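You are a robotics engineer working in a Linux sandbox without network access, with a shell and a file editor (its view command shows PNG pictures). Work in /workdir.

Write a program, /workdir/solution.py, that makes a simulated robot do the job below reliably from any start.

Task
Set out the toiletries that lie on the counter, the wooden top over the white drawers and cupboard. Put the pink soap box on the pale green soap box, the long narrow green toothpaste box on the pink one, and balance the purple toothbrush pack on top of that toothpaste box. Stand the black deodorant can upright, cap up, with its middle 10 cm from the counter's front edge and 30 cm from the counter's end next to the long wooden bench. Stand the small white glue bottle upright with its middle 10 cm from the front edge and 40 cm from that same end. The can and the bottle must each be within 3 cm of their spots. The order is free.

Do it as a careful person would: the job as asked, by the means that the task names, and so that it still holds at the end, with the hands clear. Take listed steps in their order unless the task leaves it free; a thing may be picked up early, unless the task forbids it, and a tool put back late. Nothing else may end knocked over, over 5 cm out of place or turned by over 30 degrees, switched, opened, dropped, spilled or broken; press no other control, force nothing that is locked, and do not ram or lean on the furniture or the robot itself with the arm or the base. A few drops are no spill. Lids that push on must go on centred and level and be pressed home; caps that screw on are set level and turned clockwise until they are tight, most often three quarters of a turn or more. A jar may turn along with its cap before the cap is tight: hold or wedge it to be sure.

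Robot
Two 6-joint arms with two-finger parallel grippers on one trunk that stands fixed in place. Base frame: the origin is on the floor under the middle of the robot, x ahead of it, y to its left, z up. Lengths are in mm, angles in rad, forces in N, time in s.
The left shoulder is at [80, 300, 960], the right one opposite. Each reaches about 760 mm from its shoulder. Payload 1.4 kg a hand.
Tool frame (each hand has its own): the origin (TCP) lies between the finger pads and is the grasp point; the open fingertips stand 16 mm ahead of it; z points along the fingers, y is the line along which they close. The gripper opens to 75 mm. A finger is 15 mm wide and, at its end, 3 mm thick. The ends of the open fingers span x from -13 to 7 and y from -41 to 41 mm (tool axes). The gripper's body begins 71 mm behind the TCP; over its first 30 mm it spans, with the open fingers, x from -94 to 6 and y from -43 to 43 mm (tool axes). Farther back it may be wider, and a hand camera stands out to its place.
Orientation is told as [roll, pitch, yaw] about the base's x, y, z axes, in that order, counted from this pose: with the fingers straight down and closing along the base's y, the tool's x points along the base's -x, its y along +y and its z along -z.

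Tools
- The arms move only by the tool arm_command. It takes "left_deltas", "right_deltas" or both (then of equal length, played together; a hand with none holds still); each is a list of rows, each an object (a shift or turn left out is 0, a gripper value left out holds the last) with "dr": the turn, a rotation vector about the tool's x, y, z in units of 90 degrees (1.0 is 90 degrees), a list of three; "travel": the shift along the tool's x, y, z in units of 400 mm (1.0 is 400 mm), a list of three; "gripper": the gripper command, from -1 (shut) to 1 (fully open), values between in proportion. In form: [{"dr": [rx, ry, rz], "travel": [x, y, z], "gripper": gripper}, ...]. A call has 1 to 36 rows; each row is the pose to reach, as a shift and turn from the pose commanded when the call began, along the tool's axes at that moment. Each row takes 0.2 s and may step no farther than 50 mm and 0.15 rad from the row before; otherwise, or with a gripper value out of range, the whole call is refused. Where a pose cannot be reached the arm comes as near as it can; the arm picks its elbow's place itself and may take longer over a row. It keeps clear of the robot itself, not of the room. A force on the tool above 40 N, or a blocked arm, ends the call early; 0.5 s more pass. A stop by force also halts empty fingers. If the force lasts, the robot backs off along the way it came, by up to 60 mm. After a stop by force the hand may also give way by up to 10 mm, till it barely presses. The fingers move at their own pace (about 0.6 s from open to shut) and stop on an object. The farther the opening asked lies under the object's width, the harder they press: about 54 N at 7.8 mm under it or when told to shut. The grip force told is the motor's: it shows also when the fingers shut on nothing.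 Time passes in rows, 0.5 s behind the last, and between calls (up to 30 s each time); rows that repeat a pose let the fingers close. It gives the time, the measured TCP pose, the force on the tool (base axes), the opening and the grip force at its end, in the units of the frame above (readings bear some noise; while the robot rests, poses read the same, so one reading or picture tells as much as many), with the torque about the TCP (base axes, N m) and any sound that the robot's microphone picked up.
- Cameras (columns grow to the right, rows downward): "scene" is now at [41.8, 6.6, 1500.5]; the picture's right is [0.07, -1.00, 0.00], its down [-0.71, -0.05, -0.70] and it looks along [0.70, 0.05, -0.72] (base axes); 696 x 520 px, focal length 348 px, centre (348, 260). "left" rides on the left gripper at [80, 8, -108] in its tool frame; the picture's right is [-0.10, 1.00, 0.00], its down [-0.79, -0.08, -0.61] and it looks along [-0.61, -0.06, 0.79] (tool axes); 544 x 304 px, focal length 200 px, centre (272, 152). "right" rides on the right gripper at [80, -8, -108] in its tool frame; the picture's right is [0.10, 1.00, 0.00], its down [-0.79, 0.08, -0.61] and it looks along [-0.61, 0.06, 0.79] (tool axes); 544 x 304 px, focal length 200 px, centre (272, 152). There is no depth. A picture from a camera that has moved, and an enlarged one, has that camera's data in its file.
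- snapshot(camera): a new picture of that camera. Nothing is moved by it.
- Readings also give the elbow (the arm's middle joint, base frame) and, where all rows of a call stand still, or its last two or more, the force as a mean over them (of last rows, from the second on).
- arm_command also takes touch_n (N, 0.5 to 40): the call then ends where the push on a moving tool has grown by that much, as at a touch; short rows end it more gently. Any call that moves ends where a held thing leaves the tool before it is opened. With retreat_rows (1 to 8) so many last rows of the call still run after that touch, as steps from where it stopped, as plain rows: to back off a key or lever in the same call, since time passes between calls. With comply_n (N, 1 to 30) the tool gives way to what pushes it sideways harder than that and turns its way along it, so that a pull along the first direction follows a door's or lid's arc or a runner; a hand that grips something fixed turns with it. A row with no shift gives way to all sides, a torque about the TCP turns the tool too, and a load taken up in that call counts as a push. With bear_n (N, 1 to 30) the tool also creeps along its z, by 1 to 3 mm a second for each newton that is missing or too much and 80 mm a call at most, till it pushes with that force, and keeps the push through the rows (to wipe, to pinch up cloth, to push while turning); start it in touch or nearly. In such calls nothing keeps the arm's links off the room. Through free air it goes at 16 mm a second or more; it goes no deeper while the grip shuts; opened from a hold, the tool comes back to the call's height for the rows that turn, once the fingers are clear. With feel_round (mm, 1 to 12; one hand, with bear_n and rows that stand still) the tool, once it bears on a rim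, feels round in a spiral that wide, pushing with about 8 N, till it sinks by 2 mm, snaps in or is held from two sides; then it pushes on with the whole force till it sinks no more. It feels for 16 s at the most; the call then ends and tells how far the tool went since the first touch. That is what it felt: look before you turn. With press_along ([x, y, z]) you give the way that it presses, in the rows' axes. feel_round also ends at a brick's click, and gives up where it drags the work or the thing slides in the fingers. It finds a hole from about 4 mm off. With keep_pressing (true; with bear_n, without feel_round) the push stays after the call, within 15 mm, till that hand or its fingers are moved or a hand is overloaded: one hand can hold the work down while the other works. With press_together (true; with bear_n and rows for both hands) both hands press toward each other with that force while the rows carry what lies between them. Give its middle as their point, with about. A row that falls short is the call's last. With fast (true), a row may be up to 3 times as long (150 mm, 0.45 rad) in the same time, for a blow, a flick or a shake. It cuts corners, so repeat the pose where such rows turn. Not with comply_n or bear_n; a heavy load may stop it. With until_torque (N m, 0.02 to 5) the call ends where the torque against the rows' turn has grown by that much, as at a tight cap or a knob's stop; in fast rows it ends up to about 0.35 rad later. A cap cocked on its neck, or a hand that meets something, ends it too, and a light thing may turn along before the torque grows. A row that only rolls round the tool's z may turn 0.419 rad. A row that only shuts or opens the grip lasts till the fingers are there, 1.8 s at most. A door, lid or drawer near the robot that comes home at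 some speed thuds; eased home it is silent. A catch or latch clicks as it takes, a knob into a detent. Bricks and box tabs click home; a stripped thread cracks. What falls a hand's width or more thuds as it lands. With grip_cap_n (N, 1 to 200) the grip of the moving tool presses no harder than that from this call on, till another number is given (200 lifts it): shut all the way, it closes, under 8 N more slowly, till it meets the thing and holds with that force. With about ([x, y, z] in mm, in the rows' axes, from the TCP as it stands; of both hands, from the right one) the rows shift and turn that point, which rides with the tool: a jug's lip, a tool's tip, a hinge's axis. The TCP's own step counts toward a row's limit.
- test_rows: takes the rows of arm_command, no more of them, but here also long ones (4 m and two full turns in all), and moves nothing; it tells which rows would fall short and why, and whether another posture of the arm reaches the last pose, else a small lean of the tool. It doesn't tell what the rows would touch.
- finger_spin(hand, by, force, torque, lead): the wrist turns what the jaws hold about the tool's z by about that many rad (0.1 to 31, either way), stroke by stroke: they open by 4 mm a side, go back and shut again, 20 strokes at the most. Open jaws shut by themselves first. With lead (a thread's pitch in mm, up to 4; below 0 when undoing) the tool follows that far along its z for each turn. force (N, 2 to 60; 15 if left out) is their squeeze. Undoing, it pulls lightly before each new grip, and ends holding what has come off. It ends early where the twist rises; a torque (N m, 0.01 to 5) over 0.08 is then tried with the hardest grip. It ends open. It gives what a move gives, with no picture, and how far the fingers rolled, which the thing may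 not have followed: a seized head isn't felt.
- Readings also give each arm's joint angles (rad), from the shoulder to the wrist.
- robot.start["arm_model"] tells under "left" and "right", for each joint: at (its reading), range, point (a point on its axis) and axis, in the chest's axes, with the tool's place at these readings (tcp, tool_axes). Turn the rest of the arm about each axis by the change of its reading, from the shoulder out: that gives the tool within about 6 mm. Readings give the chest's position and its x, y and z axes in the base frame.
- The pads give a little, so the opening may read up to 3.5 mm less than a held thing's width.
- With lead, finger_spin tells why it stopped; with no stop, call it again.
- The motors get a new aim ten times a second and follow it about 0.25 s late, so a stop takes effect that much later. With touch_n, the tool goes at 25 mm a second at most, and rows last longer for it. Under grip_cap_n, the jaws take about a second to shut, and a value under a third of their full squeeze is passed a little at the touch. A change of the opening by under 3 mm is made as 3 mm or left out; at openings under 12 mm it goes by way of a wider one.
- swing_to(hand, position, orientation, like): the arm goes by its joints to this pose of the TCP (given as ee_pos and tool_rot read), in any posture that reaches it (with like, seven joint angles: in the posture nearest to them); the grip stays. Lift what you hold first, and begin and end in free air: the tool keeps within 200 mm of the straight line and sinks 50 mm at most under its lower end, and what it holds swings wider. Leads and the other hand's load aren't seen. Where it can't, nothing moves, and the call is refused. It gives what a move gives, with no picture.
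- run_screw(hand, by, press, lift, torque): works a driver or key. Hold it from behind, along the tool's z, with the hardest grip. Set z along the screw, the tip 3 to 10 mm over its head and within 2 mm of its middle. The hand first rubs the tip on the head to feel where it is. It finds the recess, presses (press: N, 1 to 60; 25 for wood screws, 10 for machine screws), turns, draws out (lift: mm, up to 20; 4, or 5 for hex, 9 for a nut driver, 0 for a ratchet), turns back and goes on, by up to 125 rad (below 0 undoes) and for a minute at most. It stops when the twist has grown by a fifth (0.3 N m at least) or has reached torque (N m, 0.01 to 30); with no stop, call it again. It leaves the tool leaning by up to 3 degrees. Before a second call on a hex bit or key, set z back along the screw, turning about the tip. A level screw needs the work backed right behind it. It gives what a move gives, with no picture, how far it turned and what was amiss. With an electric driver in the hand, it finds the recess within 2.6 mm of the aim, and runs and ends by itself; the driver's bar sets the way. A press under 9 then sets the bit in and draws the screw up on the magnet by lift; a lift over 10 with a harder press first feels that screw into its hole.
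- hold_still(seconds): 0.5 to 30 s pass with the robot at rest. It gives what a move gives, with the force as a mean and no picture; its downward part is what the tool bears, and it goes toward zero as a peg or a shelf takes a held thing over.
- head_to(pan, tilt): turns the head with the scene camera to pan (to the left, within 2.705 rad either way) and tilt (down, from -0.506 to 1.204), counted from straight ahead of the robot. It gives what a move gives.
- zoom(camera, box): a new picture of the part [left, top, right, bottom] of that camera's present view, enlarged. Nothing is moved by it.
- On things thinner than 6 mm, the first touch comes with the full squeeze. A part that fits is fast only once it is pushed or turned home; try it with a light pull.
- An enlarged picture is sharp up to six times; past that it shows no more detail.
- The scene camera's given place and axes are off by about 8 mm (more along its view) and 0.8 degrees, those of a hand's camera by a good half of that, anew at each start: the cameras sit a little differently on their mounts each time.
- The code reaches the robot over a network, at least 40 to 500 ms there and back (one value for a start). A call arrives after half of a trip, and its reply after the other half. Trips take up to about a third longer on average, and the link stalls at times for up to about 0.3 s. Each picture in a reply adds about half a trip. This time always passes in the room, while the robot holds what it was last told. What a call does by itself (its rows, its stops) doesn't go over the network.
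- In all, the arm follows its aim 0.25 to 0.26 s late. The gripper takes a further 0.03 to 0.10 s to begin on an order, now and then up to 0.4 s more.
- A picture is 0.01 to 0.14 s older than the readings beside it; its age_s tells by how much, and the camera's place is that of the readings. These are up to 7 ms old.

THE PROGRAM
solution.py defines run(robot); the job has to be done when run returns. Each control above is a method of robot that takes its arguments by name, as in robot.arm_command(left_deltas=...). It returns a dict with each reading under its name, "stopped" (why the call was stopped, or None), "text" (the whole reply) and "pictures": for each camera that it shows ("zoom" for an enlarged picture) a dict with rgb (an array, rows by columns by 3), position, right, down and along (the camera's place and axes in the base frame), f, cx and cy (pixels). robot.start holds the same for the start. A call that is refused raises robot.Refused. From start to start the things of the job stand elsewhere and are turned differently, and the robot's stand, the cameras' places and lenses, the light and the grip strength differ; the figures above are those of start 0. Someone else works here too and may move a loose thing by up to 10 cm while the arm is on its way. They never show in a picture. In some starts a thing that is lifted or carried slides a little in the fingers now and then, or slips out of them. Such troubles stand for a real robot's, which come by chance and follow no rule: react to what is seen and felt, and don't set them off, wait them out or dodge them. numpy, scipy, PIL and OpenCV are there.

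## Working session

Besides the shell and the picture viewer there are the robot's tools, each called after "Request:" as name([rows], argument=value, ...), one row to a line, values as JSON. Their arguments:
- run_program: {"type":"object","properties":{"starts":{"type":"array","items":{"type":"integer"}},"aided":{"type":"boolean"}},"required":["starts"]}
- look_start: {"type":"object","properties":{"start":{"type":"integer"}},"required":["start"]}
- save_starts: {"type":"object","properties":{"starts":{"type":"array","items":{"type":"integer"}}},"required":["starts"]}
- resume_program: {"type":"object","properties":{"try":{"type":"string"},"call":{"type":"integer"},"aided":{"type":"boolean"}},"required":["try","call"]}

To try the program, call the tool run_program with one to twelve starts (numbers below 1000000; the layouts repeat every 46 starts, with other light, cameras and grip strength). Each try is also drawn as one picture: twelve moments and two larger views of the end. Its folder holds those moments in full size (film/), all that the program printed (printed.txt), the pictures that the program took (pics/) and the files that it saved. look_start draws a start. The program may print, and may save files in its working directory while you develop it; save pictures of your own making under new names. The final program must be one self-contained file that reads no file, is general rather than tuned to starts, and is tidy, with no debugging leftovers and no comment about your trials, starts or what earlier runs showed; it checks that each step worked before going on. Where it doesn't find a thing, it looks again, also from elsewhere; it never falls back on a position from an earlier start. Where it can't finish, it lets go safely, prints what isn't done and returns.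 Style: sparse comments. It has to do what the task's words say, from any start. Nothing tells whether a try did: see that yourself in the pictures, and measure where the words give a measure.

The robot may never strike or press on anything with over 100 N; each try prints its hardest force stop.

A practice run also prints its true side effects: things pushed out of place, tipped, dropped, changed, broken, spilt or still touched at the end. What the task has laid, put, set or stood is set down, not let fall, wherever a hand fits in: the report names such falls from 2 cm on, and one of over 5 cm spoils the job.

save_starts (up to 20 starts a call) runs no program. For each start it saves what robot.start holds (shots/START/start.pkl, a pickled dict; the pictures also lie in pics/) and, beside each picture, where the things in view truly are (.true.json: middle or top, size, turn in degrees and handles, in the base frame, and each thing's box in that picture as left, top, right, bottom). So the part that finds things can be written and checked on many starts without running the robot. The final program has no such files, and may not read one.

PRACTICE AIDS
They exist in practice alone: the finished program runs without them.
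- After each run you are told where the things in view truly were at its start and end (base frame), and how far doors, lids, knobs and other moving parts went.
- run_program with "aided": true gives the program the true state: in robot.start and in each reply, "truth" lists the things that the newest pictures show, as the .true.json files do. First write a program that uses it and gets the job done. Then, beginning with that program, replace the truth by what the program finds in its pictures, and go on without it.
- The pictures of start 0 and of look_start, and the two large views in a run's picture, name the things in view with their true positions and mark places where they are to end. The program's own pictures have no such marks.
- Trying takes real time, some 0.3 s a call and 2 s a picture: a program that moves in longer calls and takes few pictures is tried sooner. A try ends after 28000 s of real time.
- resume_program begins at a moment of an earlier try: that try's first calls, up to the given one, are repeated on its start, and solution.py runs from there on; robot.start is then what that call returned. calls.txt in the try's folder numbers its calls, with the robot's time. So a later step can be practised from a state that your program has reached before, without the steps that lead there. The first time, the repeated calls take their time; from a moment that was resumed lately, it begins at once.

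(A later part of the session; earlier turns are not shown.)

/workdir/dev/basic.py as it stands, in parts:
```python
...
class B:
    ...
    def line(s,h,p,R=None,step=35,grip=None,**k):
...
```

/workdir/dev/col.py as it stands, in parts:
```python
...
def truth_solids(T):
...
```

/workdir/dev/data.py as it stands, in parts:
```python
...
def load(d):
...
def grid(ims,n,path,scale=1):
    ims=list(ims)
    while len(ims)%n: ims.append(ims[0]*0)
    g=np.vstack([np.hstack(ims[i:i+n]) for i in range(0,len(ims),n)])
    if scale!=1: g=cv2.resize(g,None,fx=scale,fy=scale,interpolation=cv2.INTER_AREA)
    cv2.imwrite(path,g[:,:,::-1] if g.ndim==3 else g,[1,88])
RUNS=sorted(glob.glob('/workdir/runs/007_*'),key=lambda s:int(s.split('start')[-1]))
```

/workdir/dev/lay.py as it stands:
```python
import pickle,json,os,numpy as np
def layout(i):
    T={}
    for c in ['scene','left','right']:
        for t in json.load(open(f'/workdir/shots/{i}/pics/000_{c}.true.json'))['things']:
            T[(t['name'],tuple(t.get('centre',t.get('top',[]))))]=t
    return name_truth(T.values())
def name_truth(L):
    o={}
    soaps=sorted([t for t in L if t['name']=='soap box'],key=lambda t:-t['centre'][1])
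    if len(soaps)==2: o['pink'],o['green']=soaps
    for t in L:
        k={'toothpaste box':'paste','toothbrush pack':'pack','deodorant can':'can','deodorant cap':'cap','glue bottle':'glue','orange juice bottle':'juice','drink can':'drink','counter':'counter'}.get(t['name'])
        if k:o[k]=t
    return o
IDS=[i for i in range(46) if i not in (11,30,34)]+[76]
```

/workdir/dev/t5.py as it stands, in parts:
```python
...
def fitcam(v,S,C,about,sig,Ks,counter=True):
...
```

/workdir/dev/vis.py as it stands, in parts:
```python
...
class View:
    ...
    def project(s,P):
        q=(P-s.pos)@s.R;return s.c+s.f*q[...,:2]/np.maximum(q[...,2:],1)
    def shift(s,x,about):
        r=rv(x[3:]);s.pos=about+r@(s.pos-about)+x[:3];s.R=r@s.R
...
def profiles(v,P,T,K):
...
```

View /workdir/dev/a.jpg

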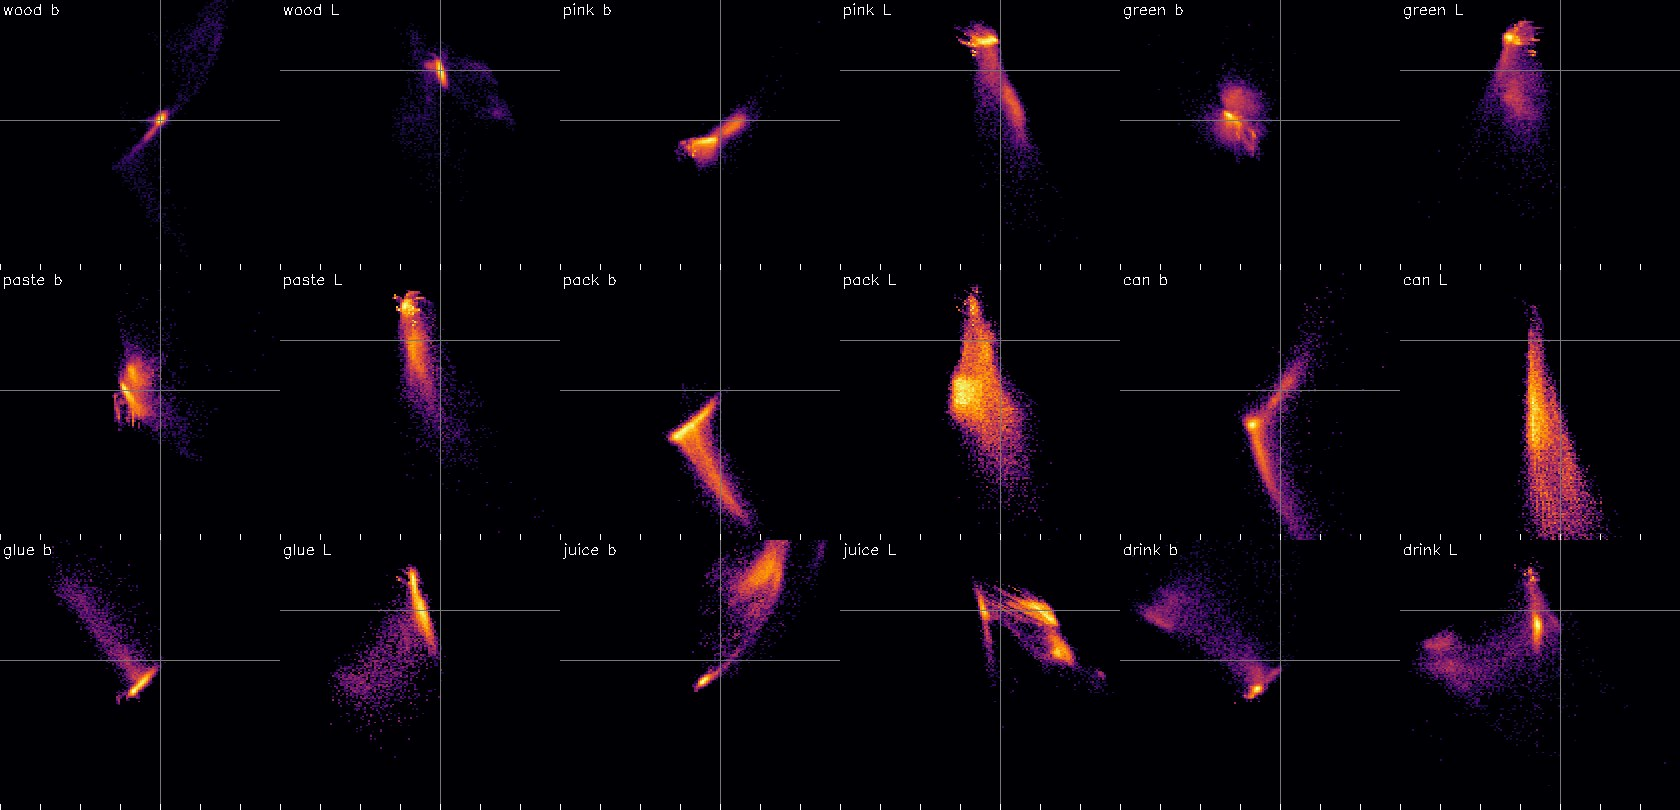

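```bash
mkdir -p /workdir/src; cd /workdir; cat > src/1_geom.py <<'E'
"""Sets out the toiletries on the counter.

The head camera maps the counter and the things on it. The hand cameras tie each
hand to that map before every grasp and every set-down. Lengths are in mm.
"""
import copy
from collections import namedtuple
from itertools import product

import cv2
import numpy as np
from scipy.ndimage import gaussian_filter1d
from scipy.spatial import ConvexHull
from scipy.spatial.transform import Rotation

TOP = 900.0
COUNTER_SIZE = (608.0, 1010.0, 25.5)
UP = np.array([0.0, 0.0, 1.0])
DOWN = np.diag([-1.0, 1.0, -1.0])
CORNERS = np.array(list(product((-1.0, 1.0), repeat=3)))


# ---------------------------------------------------------------- geometry

def turn(vector):
    return Rotation.from_rotvec(vector).as_matrix()


def turn_of(R):
    return Rotation.from_matrix(R).as_rotvec()


def rx(angle):
    return turn(np.multiply.outer(angle, [1.0, 0, 0]))


def ry(angle):
    return turn(np.multiply.outer(angle, [0, 1.0, 0]))


def rz(angle):
    return turn(np.multiply.outer(angle, UP))


def inv(R):
    return np.swapaxes(R, -1, -2)


def apply(R, v):
    return (R @ np.asarray(v, float)[..., None])[..., 0]


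def norm(v):
    return np.linalg.norm(v, axis=-1)


def unit(v):
    return v / np.maximum(norm(v), 1e-9)[..., None]


def combos(*values):
    return [a.ravel() for a in np.meshgrid(*values, indexing="ij")]


class Solid(namedtuple("Solid", "p R half round", defaults=[False])):
    """A box, or a cylinder about its z."""

    def distance(self, points):
        d = np.abs((points - self.p) @ self.R)
        if self.round:
            d = np.stack([np.hypot(d[..., 0], d[..., 1]) - self.half[0], d[..., 2] - self.half[2]], -1)
        else:
            d = d - self.half
        return norm(np.maximum(d, 0)) + np.minimum(d.max(-1), 0)

    def hides(self, points, eye):
        start = (points - self.p) @ self.R
        ray = (eye - self.p) @ self.R - start + 1e-9
        a, b = (-np.array(self.half) - start) / ray, (self.half - start) / ray
        enter, leave = np.minimum(a, b).max(-1), np.maximum(a, b).min(-1)
        return (leave > np.maximum(enter, 0.01)) & (enter < 1)


def lathe(profile, squash=1.0):
    angles = np.arange(24) * np.pi / 12
    return np.array([[r * np.cos(a), squash * r * np.sin(a), z] for z, r in profile for a in angles])


def polyline(points, closed=False):
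    points = np.concatenate([points, points[:1]]) if closed else points
    return np.stack([points[:-1], points[1:]], 1)


def silhouette(points, eye):
    along = unit(points.mean(0) - eye)
    across = unit(np.cross(along, [0.3, 0.5, 0.81]))
    q = (points - eye) @ np.array([across, np.cross(along, across), along]).T
    return polyline(points[ConvexHull(q[:, :2] / np.maximum(q[:, 2:], 1.0)).vertices], closed=True)


# ------------------------------------------------------------------ things

class Thing:
    """A box at the pose p, R. 'rests' lists the ways it can lie, the usual one first."""

    def __init__(self, name, size, rests=()):
        self.name, self.half = name, np.array(size) / 2
        self.rests = [np.eye(3), *rests]
        self.hulls = [CORNERS * self.half]
        self.parts = [(np.zeros(3), self.half, False)]
        self.symmetry = np.pi
        self.landmark = True
        self.p = self.R = None

    def at(self, p, R):
        other = copy.copy(self)
        other.p, other.R = np.array(p, float), R
        return other

    def resting(self, xy, R, level):
        return self.at([xy[0], xy[1], level - (np.concatenate(self.hulls) @ R[2]).min()], R)

    def placed(self, points):
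        return self.p + points @ self.R.T

    def heights(self):
        z = self.placed(np.concatenate(self.hulls))[:, 2]
        return z.min(), z.max()

    def solids(self):
        return [Solid(self.placed(c), self.R, half, is_round) for c, half, is_round in self.parts]

    def edges(self, eye):
        eye = (eye - self.p) @ self.R
        facing = CORNERS * eye > self.half
        pairs = [(i, i | bit) for i in range(8) for axis, bit in enumerate((4, 2, 1))
                 if not i & bit and np.delete(facing[i], axis).any()]
        return self.placed(self.hulls[0][np.array(pairs, int).reshape(-1, 2)])

    def skin(self):
        """Points on the surface, in the thing's own axes."""
        points = []
        for centre, half, is_round in self.parts:
            steps = [np.linspace(-h, h, 2 + int(h / 14)) for h in half]
            if is_round:
                points.append(centre + lathe([(z, half[0]) for z in steps[2]])[::3])
            else:
                points.append(centre + np.stack(combos(*steps), 1))
        return np.concatenate(points)


class Bottle(Thing):
    """A body of revolution; each profile lists (height, radius) of one convex piece."""

    def __init__(self, name, profiles, squash=1.0, rests=(), landmark=True):
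        height, radius = profiles[-1][-1][0], max(r for _, r in profiles[0])
        super().__init__(name, (2 * radius, 2 * radius * squash, height), rests)
        middle = UP * height / 2
        self.hulls = [lathe(p, squash if i == 0 else 1.0) - middle for i, p in enumerate(profiles)]
        self.parts = []
        for profile in profiles:
            (low, _), (high, radius) = np.min(profile, 0), np.max(profile, 0)
            self.parts.append((UP * (low + high) / 2 - middle, np.array([radius, radius, (high - low) / 2]), True))
        self.symmetry = np.pi if squash < 1 else 0.0
        self.landmark = landmark

    def edges(self, eye):
        edges = []
        for i, hull in enumerate(self.hulls):
            outline = silhouette(self.placed(hull), eye)
            for j, solid in enumerate(self.solids()):
                if j != i:
                    outline = outline[~solid.hides(outline.mean(1), eye)]
            edges.append(outline)
        return np.concatenate(edges)


class Pack(Thing):
    """A card with a blister along its middle."""

    def __init__(self, name):
        super().__init__(name, (236, 36, 15))
        self.parts = [(UP * -7.0, np.array([118, 18, 0.5]), False), (np.zeros(3), np.array([100, 7.5, 7.5]), False)]
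        self.hulls = [centre + CORNERS * half for centre, half, _ in self.parts]

    def edges(self, eye):
        pieces = [np.linspace(a, b, 13) for a, b in polyline(self.hulls[0][[1, 3, 7, 5]], closed=True)]
        edges = self.placed(np.concatenate([polyline(p) for p in pieces]))
        return edges[~self.solids()[1].hides(edges.mean(1), eye)]


def make_things():
    on_side, on_end = rx(np.pi / 2), ry(np.pi / 2)
    things = [
        Bottle("juice", [[(0, 36), (8, 40), (150, 40), (205, 19)], [(205, 20), (237, 20)]], landmark=False),
        Bottle("drink", [[(0, 26), (8, 33), (102, 33), (115, 27)]]),
        Bottle("can", [[(0, 22.5), (2.5, 24.5), (125.5, 24.5), (128, 22.5)]], rests=[on_end]),
        Pack("pack"),
        Thing("paste", (146, 40, 34), [on_side]),
        Thing("green", (96, 64, 31), [on_side, on_end]),
        Thing("pink", (96, 64, 31), [on_side, on_end]),
        Bottle("glue", [[(0, 19.5), (3, 21.5), (62, 21.5), (68, 19.5), (73, 13)], [(78, 9.5), (91, 9.5)],
                        [(91, 6), (108, 2.5)]], squash=32 / 43, rests=[on_side]),
    ]
    return {thing.name: thing for thing in things}


E
cat > dev/load.py <<'E'
import glob,sys,pickle,os,time
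sys.path.insert(0,'/workdir/dev')
for _f in sorted(glob.glob('/workdir/src/[0-9]*.py')): exec(compile(open(_f).read(),_f,'exec'))
from data import load,grid,RUNS,name_truth
from lay import layout,IDS
np.set_printoptions(precision=1,suppress=True,linewidth=170)
def truth_world(T):
    th=make_things();W={}
    for k,t in T.items():
        if k not in th: continue
        c=t['centre'];R=rz(np.radians(t['yaw']))
        if k=='can':
            R=rx(-np.pi/2);c=np.array(c)+[0,6,0]
        W[k]=th[k].resting(c,R,900)
    if 'counter' in T: C=np.array(T['counter']['top'],float)
    else: C=np.array(T['can']['centre'])+[198.,-148,0]
    counter=Thing('counter',COUNTER_SIZE).at([C[0]+23,C[1]+4,900-12.75],np.eye(3))
    return counter,W
E
cat > dev/t12.py <<'E'
exec(open('/workdir/dev/load.py').read())
import t5,vis
ims=[]
for r in RUNS[:2]:
    D=load(r);counter,W=truth_world(D['T']);S=t5.truth_solids(D['T']);C=np.array(D['T']['counter']['top'],float)
    v=vis.View(D['full']);p0=v.pos.copy()
    dp,dr,*_=t5.fitcam(v,S,C,v.pos.copy(),np.array([6,6,6,.012,.012,.012]),[(20,1500),(5,0),(4,0)])
    for k,pic,sz in (('glue',D['near']['glue'],150),('can',D['near']['can'],200),('juice',D['halves'][0],200),('pack',D['near']['pack'],330)):
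        v=vis.View(pic);v.shift(np.r_[dp,np.radians(dr)],p0)
        c=v.project(W[k].p);s=440/2/sz if k!='glue' else 1.6
        im=cv2.warpAffine(v.rgb,np.array([[s,0,220-s*c[0]],[0,s,220-s*c[1]]]),(440,440),flags=cv2.INTER_CUBIC)
        for kk in([k,'drink'] if k=='juice' else [k]):
          for a,b in v.project(W[kk].edges(v.pos)):
            cv2.line(im,tuple((((a-c)*s+220)*16).astype(int)),tuple((((b-c)*s+220)*16).astype(int)),(255,0,0),1,16,4)
        ims.append(im)
grid(ims,4,'dev/a.jpg')
E
python3 dev/t12.py
```

```text
(no output)
```

View /workdir/dev/a.jpg

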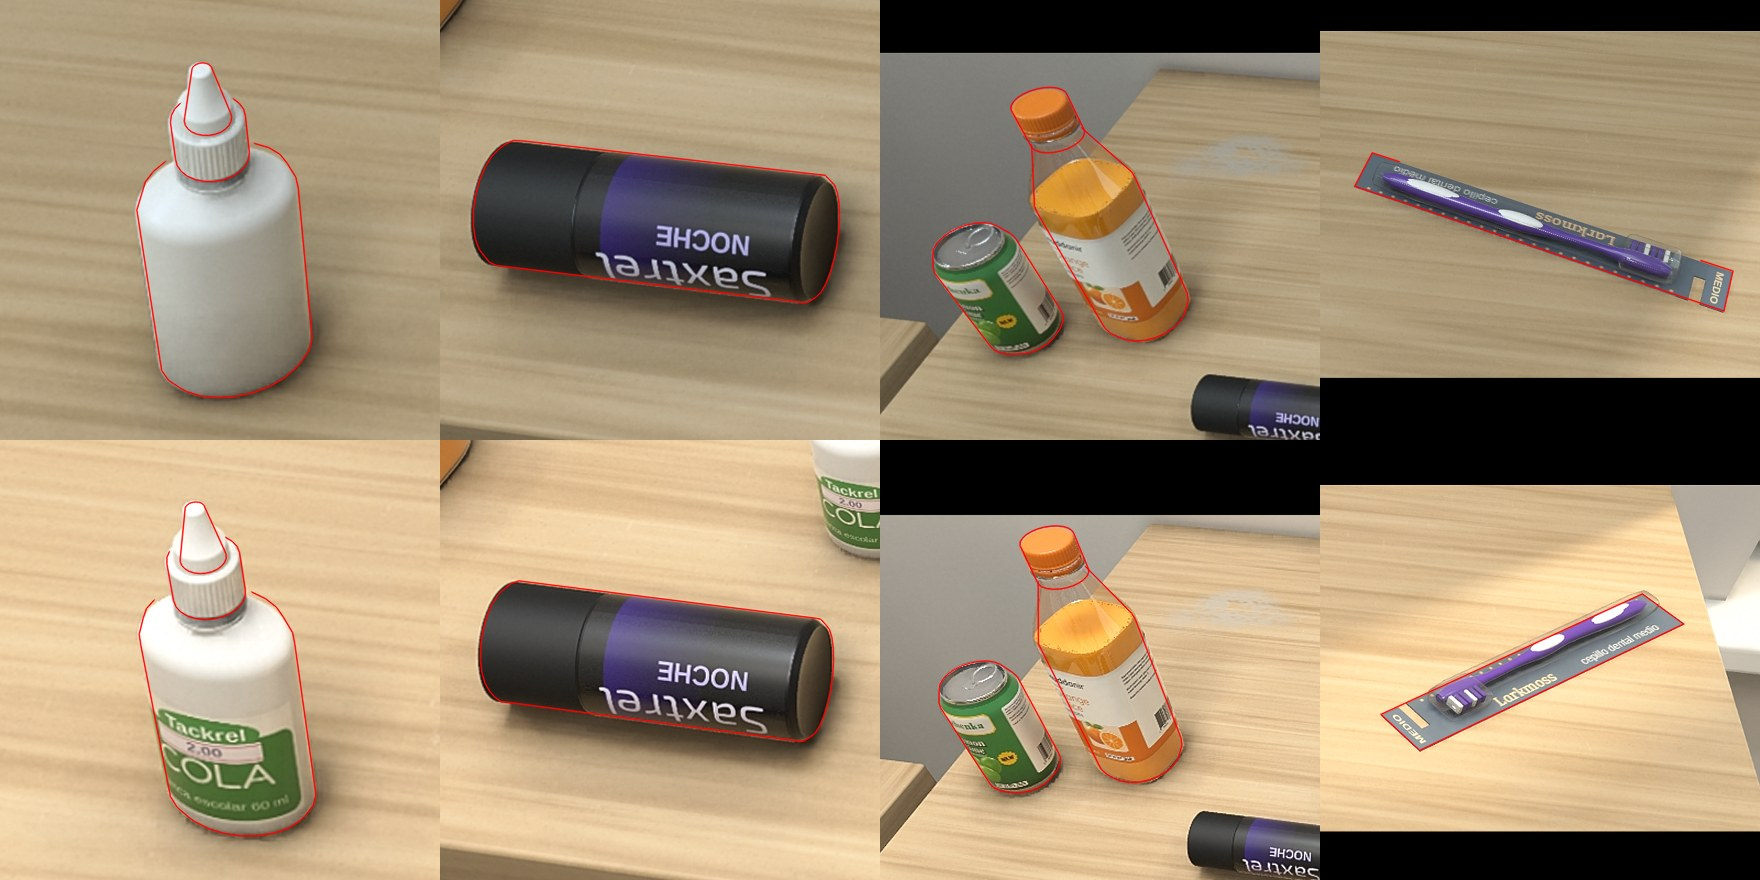

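```bash
cd /workdir && ls -la . dev src runs | head -120 && cat src/1_geom.py
```

```text
.:
total 44
drwxr-xr-x  8 agent agent 4096 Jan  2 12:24 .
drwxr-xr-x 22 root  root  4096 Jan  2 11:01 ..
drwxr-xr-x  2 agent agent 4096 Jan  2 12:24 dev
drwxr-xr-x  2 agent agent 4096 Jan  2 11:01 pics
drwxr-xr-x 13 agent agent 4096 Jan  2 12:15 runs
drwxr-xr-x 68 agent agent 4096 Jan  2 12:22 shots
-rw-r--r--  1 agent agent 9028 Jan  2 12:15 solution.py
drwxr-xr-x  2 agent agent 4096 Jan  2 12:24 src
drwxr-xr-x  3 agent agent 4096 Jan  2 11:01 start0

dev:
total 22648
drwxr-xr-x 2 agent agent     4096 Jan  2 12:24 .
drwxr-xr-x 8 agent agent     4096 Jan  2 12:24 ..
-rw-r--r-- 1 agent agent   216911 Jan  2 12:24 a.jpg
-rw-r--r-- 1 agent agent   374611 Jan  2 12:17 b.jpg
-rw-r--r-- 1 agent agent     2843 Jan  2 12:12 basic.py
-rw-r--r-- 1 agent agent   185316 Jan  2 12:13 c.jpg
-rw-r--r-- 1 agent agent     2154 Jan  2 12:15 col.py
-rw-r--r-- 1 agent agent 19010639 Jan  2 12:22 colours.pkl
-rw-r--r-- 1 agent agent     1565 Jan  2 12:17 data.py
-rw-r--r-- 1 agent agent     1020 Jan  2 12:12 e2.py
-rw-r--r-- 1 agent agent     2029 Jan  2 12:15 e3.py
-rw-r--r-- 1 agent agent     2002 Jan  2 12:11 kin.py
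-rw-r--r-- 1 agent agent      769 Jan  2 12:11 lay.py
-rw-r--r-- 1 agent agent      772 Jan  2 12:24 load.py
-rw-r--r-- 1 agent agent      906 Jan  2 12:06 rect.py
-rw-r--r-- 1 agent agent      521 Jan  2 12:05 sheet.py
-rw-r--r-- 1 agent agent   412577 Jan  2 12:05 sheet0.jpg
-rw-r--r-- 1 agent agent   429400 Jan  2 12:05 sheet1.jpg
-rw-r--r-- 1 agent agent   439233 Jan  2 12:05 sheet2.jpg
-rw-r--r-- 1 agent agent   448944 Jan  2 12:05 sheet3.jpg
-rw-r--r-- 1 agent agent   451818 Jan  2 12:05 sheet4.jpg
-rw-r--r-- 1 agent agent   380875 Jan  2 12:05 sheet5.jpg
-rw-r--r-- 1 agent agent   402631 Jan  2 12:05 sheet6.jpg
-rw-r--r-- 1 agent agent   300348 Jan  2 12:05 sheet7.jpg
-rw-r--r-- 1 agent agent      677 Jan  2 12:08 t1.py
-rw-r--r-- 1 agent agent      743 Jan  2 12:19 t10.py
-rw-r--r-- 1 agent agent     2790 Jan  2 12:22 t11.py
-rw-r--r-- 1 agent agent      985 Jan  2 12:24 t12.py
-rw-r--r-- 1 agent agent     1597 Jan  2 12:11 t2.py
-rw-r--r-- 1 agent agent     1410 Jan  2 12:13 t3.py
-rw-r--r-- 1 agent agent      611 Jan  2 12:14 t4.py
-rw-r--r-- 1 agent agent     2209 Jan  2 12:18 t5.py
-rw-r--r-- 1 agent agent     1523 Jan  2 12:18 t6.py
-rw-r--r-- 1 agent agent      890 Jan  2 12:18 t7.py
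-rw-r--r-- 1 agent agent      635 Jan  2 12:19 t8.py
-rw-r--r-- 1 agent agent     2505 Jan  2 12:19 t9.py
-rw-r--r-- 1 agent agent      818 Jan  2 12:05 tab.py
-rw-r--r-- 1 agent agent     1011 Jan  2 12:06 tab2.py
-rw-r--r-- 1 agent agent     4504 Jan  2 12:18 vis.py

runs:
total 52
drwxr-xr-x 13 agent agent 4096 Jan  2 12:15 .
drwxr-xr-x  8 agent agent 4096 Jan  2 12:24 ..
drwxr-xr-x  3 agent agent 4096 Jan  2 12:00 002_start1
drwxr-xr-x  4 agent agent 4096 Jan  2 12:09 005_start1
drwxr-xr-x  4 agent agent 4096 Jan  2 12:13 006_start1
drwxr-xr-x  4 agent agent 4096 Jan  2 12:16 007_start0
drwxr-xr-x  4 agent agent 4096 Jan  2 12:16 007_start1
drwxr-xr-x  4 agent agent 4096 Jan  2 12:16 007_start13
drwxr-xr-x  4 agent agent 4096 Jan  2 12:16 007_start15
drwxr-xr-x  4 agent agent 4096 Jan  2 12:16 007_start18
drwxr-xr-x  4 agent agent 4096 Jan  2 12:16 007_start2
drwxr-xr-x  4 agent agent 4096 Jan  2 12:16 007_start4
drwxr-xr-x  4 agent agent 4096 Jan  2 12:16 007_start8

src:
total 16
drwxr-xr-x 2 agent agent 4096 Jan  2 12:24 .
drwxr-xr-x 8 agent agent 4096 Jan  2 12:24 ..
-rw-r--r-- 1 agent agent 7268 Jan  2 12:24 1_geom.py
"""Sets out the toiletries on the counter.

The head camera maps the counter and the things on it. The hand cameras tie each
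hand to that map before every grasp and every set-down. Lengths are in mm.
"""
import copy
from collections import namedtuple
from itertools import product

import cv2
import numpy as np
from scipy.ndimage import gaussian_filter1d
from scipy.spatial import ConvexHull
from scipy.spatial.transform import Rotation

TOP = 900.0
COUNTER_SIZE = (608.0, 1010.0, 25.5)
UP = np.array([0.0, 0.0, 1.0])
DOWN = np.diag([-1.0, 1.0, -1.0])
CORNERS = np.array(list(product((-1.0, 1.0), repeat=3)))


# ---------------------------------------------------------------- geometry

def turn(vector):
    return Rotation.from_rotvec(vector).as_matrix()


def turn_of(R):
    return Rotation.from_matrix(R).as_rotvec()


def rx(angle):
    return turn(np.multiply.outer(angle, [1.0, 0, 0]))


def ry(angle):
    return turn(np.multiply.outer(angle, [0, 1.0, 0]))


def rz(angle):
    return turn(np.multiply.outer(angle, UP))


def inv(R):
    return np.swapaxes(R, -1, -2)


def apply(R, v):
    return (R @ np.asarray(v, float)[..., None])[..., 0]


def norm(v):
    return np.linalg.norm(v, axis=-1)


def unit(v):
    return v / np.maximum(norm(v), 1e-9)[..., None]


def combos(*values):
    return [a.ravel() for a in np.meshgrid(*values, indexing="ij")]


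class Solid(namedtuple("Solid", "p R half round", defaults=[False])):
    """A box, or a cylinder about its z."""

    def distance(self, points):
        d = np.abs((points - self.p) @ self.R)
        if self.round:
            d = np.stack([np.hypot(d[..., 0], d[..., 1]) - self.half[0], d[..., 2] - self.half[2]], -1)
        else:
            d = d - self.half
        return norm(np.maximum(d, 0)) + np.minimum(d.max(-1), 0)

    def hides(self, points, eye):
        start = (points - self.p) @ self.R
        ray = (eye - self.p) @ self.R - start + 1e-9
        a, b = (-np.array(self.half) - start) / ray, (self.half - start) / ray
        enter, leave = np.minimum(a, b).max(-1), np.maximum(a, b).min(-1)
        return (leave > np.maximum(enter, 0.01)) & (enter < 1)


def lathe(profile, squash=1.0):
    angles = np.arange(24) * np.pi / 12
    return np.array([[r * np.cos(a), squash * r * np.sin(a), z] for z, r in profile for a in angles])


def polyline(points, closed=False):
    points = np.concatenate([points, points[:1]]) if closed else points
    return np.stack([points[:-1], points[1:]], 1)


def silhouette(points, eye):
    along = unit(points.mean(0) - eye)
    across = unit(np.cross(along, [0.3, 0.5, 0.81]))
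    q = (points - eye) @ np.array([across, np.cross(along, across), along]).T
    return polyline(points[ConvexHull(q[:, :2] / np.maximum(q[:, 2:], 1.0)).vertices], closed=True)


# ------------------------------------------------------------------ things

class Thing:
    """A box at the pose p, R. 'rests' lists the ways it can lie, the usual one first."""

    def __init__(self, name, size, rests=()):
        self.name, self.half = name, np.array(size) / 2
        self.rests = [np.eye(3), *rests]
        self.hulls = [CORNERS * self.half]
        self.parts = [(np.zeros(3), self.half, False)]
        self.symmetry = np.pi
        self.landmark = True
        self.p = self.R = None

    def at(self, p, R):
        other = copy.copy(self)
        other.p, other.R = np.array(p, float), R
        return other

    def resting(self, xy, R, level):
        return self.at([xy[0], xy[1], level - (np.concatenate(self.hulls) @ R[2]).min()], R)

    def placed(self, points):
        return self.p + points @ self.R.T

    def heights(self):
        z = self.placed(np.concatenate(self.hulls))[:, 2]
        return z.min(), z.max()

    def solids(self):
        return [Solid(self.placed(c), self.R, half, is_round) for c, half, is_round in self.parts]

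    def edges(self, eye):
        eye = (eye - self.p) @ self.R
        facing = CORNERS * eye > self.half
        pairs = [(i, i | bit) for i in range(8) for axis, bit in enumerate((4, 2, 1))
                 if not i & bit and np.delete(facing[i], axis).any()]
        return self.placed(self.hulls[0][np.array(pairs, int).reshape(-1, 2)])

    def skin(self):
        """Points on the surface, in the thing's own axes."""
        points = []
        for centre, half, is_round in self.parts:
            steps = [np.linspace(-h, h, 2 + int(h / 14)) for h in half]
            if is_round:
                points.append(centre + lathe([(z, half[0]) for z in steps[2]])[::3])
            else:
                points.append(centre + np.stack(combos(*steps), 1))
        return np.concatenate(points)


class Bottle(Thing):
    """A body of revolution; each profile lists (height, radius) of one convex piece."""

    def __init__(self, name, profiles, squash=1.0, rests=(), landmark=True):
        height, radius = profiles[-1][-1][0], max(r for _, r in profiles[0])
        super().__init__(name, (2 * radius, 2 * radius * squash, height), rests)
        middle = UP * height / 2
        self.hulls = [lathe(p, squash if i == 0 else 1.0) - middle for i, p in enumerate(profiles)]
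        self.parts = []
        for profile in profiles:
            (low, _), (high, radius) = np.min(profile, 0), np.max(profile, 0)
            self.parts.append((UP * (low + high) / 2 - middle, np.array([radius, radius, (high - low) / 2]), True))
        self.symmetry = np.pi if squash < 1 else 0.0
        self.landmark = landmark

    def edges(self, eye):
        edges = []
        for i, hull in enumerate(self.hulls):
            outline = silhouette(self.placed(hull), eye)
            for j, solid in enumerate(self.solids()):
                if j != i:
                    outline = outline[~solid.hides(outline.mean(1), eye)]
            edges.append(outline)
        return np.concatenate(edges)


class Pack(Thing):
    """A card with a blister along its middle."""

    def __init__(self, name):
        super().__init__(name, (236, 36, 15))
        self.parts = [(UP * -7.0, np.array([118, 18, 0.5]), False), (np.zeros(3), np.array([100, 7.5, 7.5]), False)]
        self.hulls = [centre + CORNERS * half for centre, half, _ in self.parts]

    def edges(self, eye):
        pieces = [np.linspace(a, b, 13) for a, b in polyline(self.hulls[0][[1, 3, 7, 5]], closed=True)]
        edges = self.placed(np.concatenate([polyline(p) for p in pieces]))
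        return edges[~self.solids()[1].hides(edges.mean(1), eye)]


def make_things():
    on_side, on_end = rx(np.pi / 2), ry(np.pi / 2)
    things = [
        Bottle("juice", [[(0, 36), (8, 40), (150, 40), (205, 19)], [(205, 20), (237, 20)]], landmark=False),
        Bottle("drink", [[(0, 26), (8, 33), (102, 33), (115, 27)]]),
        Bottle("can", [[(0, 22.5), (2.5, 24.5), (125.5, 24.5), (128, 22.5)]], rests=[on_end]),
        Pack("pack"),
        Thing("paste", (146, 40, 34), [on_side]),
        Thing("green", (96, 64, 31), [on_side, on_end]),
        Thing("pink", (96, 64, 31), [on_side, on_end]),
        Bottle("glue", [[(0, 19.5), (3, 21.5), (62, 21.5), (68, 19.5), (73, 13)], [(78, 9.5), (91, 9.5)],
                        [(91, 6), (108, 2.5)]], squash=32 / 43, rests=[on_side]),
    ]
    return {thing.name: thing for thing in things}
```

```bash
cd /workdir && cat dev/kin.py dev/basic.py dev/col.py
```

```text
import numpy as np
from scipy.spatial.transform import Rotation as Rot
DOWN=np.diag([-1.,1.,-1.])
def rv(v): return Rot.from_rotvec(v).as_matrix()
def rot_of(rpy): return Rot.from_euler('xyz',rpy).as_matrix()@DOWN
def fk_model(m,q,chest=np.array([0,0,960.])):
    R=np.eye(3);t=np.zeros(3)
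    for a,p,q0,qi in zip(m['axis'],m['point'],m['at'],q):
        a=np.array(a,float);p=np.array(p,float)
        if not a.any(): continue
        r=rv(a/np.linalg.norm(a)*(qi-q0))
        t=t+R@(p-r@p);R=R@r
    return chest+t+R@np.array(m['tcp']),R@np.array(m['tool_axes']).T

SIDE={'left':-1.0,'right':1.0}
def rx(a): return Rot.from_rotvec(np.multiply.outer(a,[1.,0,0])).as_matrix()
def ry(a): return Rot.from_rotvec(np.multiply.outer(a,[0,1.,0])).as_matrix()
def rz(a): return Rot.from_rotvec(np.multiply.outer(a,[0,0,1.])).as_matrix()
L1,L2,BEND,L3,TOOL=264.0,252.25,0.2402,73.9,np.array([44.0,0,166.4])
LO=np.array([-2.5,-1.5,0.40,-1.536,-1.536,-2.06]);HI=np.array([2.5,2.05,3.0,1.536,1.536,2.06])
def wrap(a): return (a+np.pi)%(2*np.pi)-np.pi
def ik(h,p,R):
    base=np.array([60,-300*SIDE[h],960.])
    w=p-R@TOOL-base
    az=np.arctan2(w[:,1],w[:,0]); M=rz(-az)@R
    pitch=np.arctan2(M[:,0,2],M[:,2,2])%(2*np.pi); yaw=-np.arcsin(np.clip(M[:,1,2],-1,1)); roll=np.arctan2(M[:,1,0],M[:,1,1])
    r=np.hypot(w[:,0],w[:,1])-20-L3*np.sin(pitch); z=w[:,2]-L3*np.cos(pitch)
    c=(r*r+z*z-L1*L1-L2*L2)/(2*L1*L2); e=np.arccos(np.clip(c,-1,1))
    sh=np.arctan2(r,z)-np.arctan2(L2*np.sin(e),L1+L2*np.cos(e))
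    q=np.stack([az,sh,e+BEND,pitch-sh-e-BEND,yaw,roll],1)
    return q,np.minimum(q-LO,HI-q).min(1)
def fk(h,q):
    base=np.array([60,-300*SIDE[h],960.])
    az,sh,el,wr,yaw,roll=q.T; P=sh+el+wr
    R=rz(az)@ry(P)@rx(yaw)@rz(roll)
    r=20+L1*np.sin(sh)+L2*np.sin(sh+el-BEND)+L3*np.sin(P); z=L1*np.cos(sh)+L2*np.cos(sh+el-BEND)+L3*np.cos(P)
    return base+np.stack([r*np.cos(az),r*np.sin(az),z],1)+R@TOOL,R
def qof(h,j):
    s=SIDE[h]; return np.array([s*j[0],j[1],j[3],j[4],s*(j[5]-np.pi/2),s*j[6]])
import pickle,time
LOG=[]
class B:
    def __init__(s,robot):
        s.robot=robot;s.r=robot.start;LOG.append(('start',{},robot.start,robot.start))
    def call(s,n,**k):
        r=getattr(s.robot,n)(**k)
        if 'left_ee_pos' in r: s.r=r
        LOG.append((n,k,r,{a:b for a,b in s.r.items() if a!='pictures'}))
        if r['stopped'] or 'reach' in r['text']: print(n,r['stopped'],[l for l in r['text'].split('\n') if 'reach' in l])
        return r
    def pose(s,h): return np.array(s.r[h+'_ee_pos']),rot_of(s.r[h+'_tool_rot'])
    def q(s,h):
        p,R=s.pose(h);return ik(h,p[None],R[None])[0][0]
    def rows(s,h,ps,Rs):
        p0,R0=s.pose(h)
        return [{'travel':list(R0.T@(p-p0)/400),'dr':list(Rot.from_matrix(R0.T@R).as_rotvec()/(np.pi/2))} for p,R in zip(ps,Rs)]
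    def joint(s,h,q1,grip=None):
        q0=s.q(h)
        for n in range(1,37):
            p,R=fk(h,q0+np.linspace(0,1,n+1)[:,None]*(q1-q0))
            if np.linalg.norm(np.diff(p,axis=0),axis=1).max()<40 and Rot.from_matrix(R[1:]@R[:-1].transpose(0,2,1)).magnitude().max()<.13: break
        rows=s.rows(h,p[1:],R[1:])
        if grip is not None:
            rows+=[dict(rows[-1]) for _ in range(3)]
            for r in rows:r['gripper']=grip
        return s.call('arm_command',**{h+'_deltas':rows})
    def to(s,h,p,R,grip=None):
        q,m=ik(h,np.array([p],float),R[None])
        if m[0]<0: print('unreachable',h,p,q);return None
        return s.joint(h,q[0],grip)
    def line(s,h,p,R=None,step=35,grip=None,**k):
        p0,R0=s.pose(h); R=R0 if R is None else R
        w=Rot.from_matrix(R0.T@R).as_rotvec();d=np.array(p)-p0
        n=int(max(1,np.ceil(np.linalg.norm(d)/step),np.ceil(np.linalg.norm(w)/.12)))
        t=np.arange(1,n+1)/n
        rows=s.rows(h,p0+t[:,None]*d,R0@rv(t[:,None]*w))
        if grip is not None:
            for r in rows:r['gripper']=grip
        return s.call('arm_command',**{h+'_deltas':rows},**k)
    def park(s,h):
        s.joint(h,np.array([-SIDE[h]*1.15,-.35,1.75,1.2,0,0]))
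    def rise(s,h):
        p,R=s.pose(h)
        if p[2]<1000: s.line(h,[p[0]-10,p[1],1015])
    def zoom(s,c,p,size,cam='scene'):
        q=np.array(p)-c['position']; d=q@c['along']
        u=c['cx']+c['f']*(q@c['right'])/d; v=c['cy']+c['f']*(q@c['down'])/d; a=c['f']*size/2/d;b=a*.747
        return s.call('zoom',camera=cam,box=[int(max(0,u-a)),int(max(0,v-b)),int(min(696,u+a)),int(min(520,v+b))])
def name_truth(L):
    o={}
    soaps=sorted([t for t in L if t['name']=='soap box'],key=lambda t:-t['centre'][1])
    if len(soaps)==2: o['pink'],o['green']=soaps
    for t in L:
        k={'toothpaste box':'paste','toothbrush pack':'pack','deodorant can':'can','deodorant cap':'cap','glue bottle':'glue','orange juice bottle':'juice','drink can':'drink','counter':'counter'}.get(t['name'])
        if k:o[k]=t
    return o

def _span(a,b,n): return np.linspace(a,b,n)
def hand_points(opening):
    g=opening/2; P=[]
    for s in (-1,1):
        for z,back,thick in ((16,-2,3),(4,-13,7),(-8,-25,12),(-20,-38,18),(-32,-58,25),(-44,-88,28),(-62,-88,24)):
            for x in np.linspace(7,back,2+int((7-back)/22)):
                P+=[(x,s*(g+(0 if z>-10 else 3)),z,0),(x,s*(g+thick),z,0)]
    P+=[(x,y,z,0) for x in (6,-19,-44,-69,-92) for y in (-44,-22,0,22,44) for z in (-64,)]
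    P+=[(x,y,-82,0) for x in (6,-92) for y in (-44,0,44)]
    P+=[(-44,0,z,30) for z in (-100,-130,-160)]+[(-78,0,-92,16)]
    P+=[(x,0,-118,7) for x in (0,22,44,66)]+[(86,0,-117,20)]
    return np.array(P,float)
def arm_points(h,q):
    base=np.array([60,-300*SIDE[h],960.])
    az,sh,el,wr=q.T[:4]; P=sh+el+wr
    out=np.stack([np.cos(az),np.sin(az),0*az],1);up=np.array([0,0,1.])
    d=lambda a: np.sin(a)[:,None]*out+np.cos(a)[:,None]*up
    S=base+20*out;E=S+L1*d(sh);J=E+L2*d(sh+el-BEND);W=J+L3*d(P);side=d(P-np.pi/2)
    pts=[S+(E-S)*t for t in (.5,.75,1)]+[E+(J-E)*t for t in (.2,.4,.6,.8,1)]+[(J+W)/2,W+55*side,W+80*side,W-40*side]
    return np.stack(pts,1),np.array([42,45,52,48,42,42,42,45,45,36,36,28.])
def sdf(P,solid):
    c,R,half,round_=solid
    d=np.abs((P-c)@R)
    if round_: d=np.stack([np.hypot(d[...,0],d[...,1])-half[0],d[...,2]-half[2]],-1)
    else: d=d-half
    return np.linalg.norm(np.maximum(d,0),axis=-1)+np.minimum(d.max(-1),0)
def clearance(h,q,opening,solids):
    p,R=fk(h,q);H=hand_points(opening)
    A,ra=arm_points(h,q)
    P=np.concatenate([p[:,None]+H[:,:3]@R.transpose(0,2,1),A],1);r=np.r_[H[:,3],ra]
    return np.min([(sdf(P,s)-r).min(1) for s in solids],0)
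def truth_solids(T):
    S={}
    for k,t in T.items():
        if k=='counter': S[k]=(np.array(t['top'])-[0,0,450],np.eye(3),np.array([295,500,450.]),False)
        elif k=='can': S[k]=(np.array(t['centre'])+[0,6,0],rx(-np.pi/2),np.array([24.5,24.5,64]),True)
        elif k=='glue': S[k]=(np.array(t['centre'])+[0,0,10],np.eye(3),np.array([21,21,54.]),True)
        elif k!='cap': S[k]=(np.array(t['centre']),rz(np.radians(t['yaw'])),np.array(t['size'])/2,k in('juice','drink'))
    return S
```

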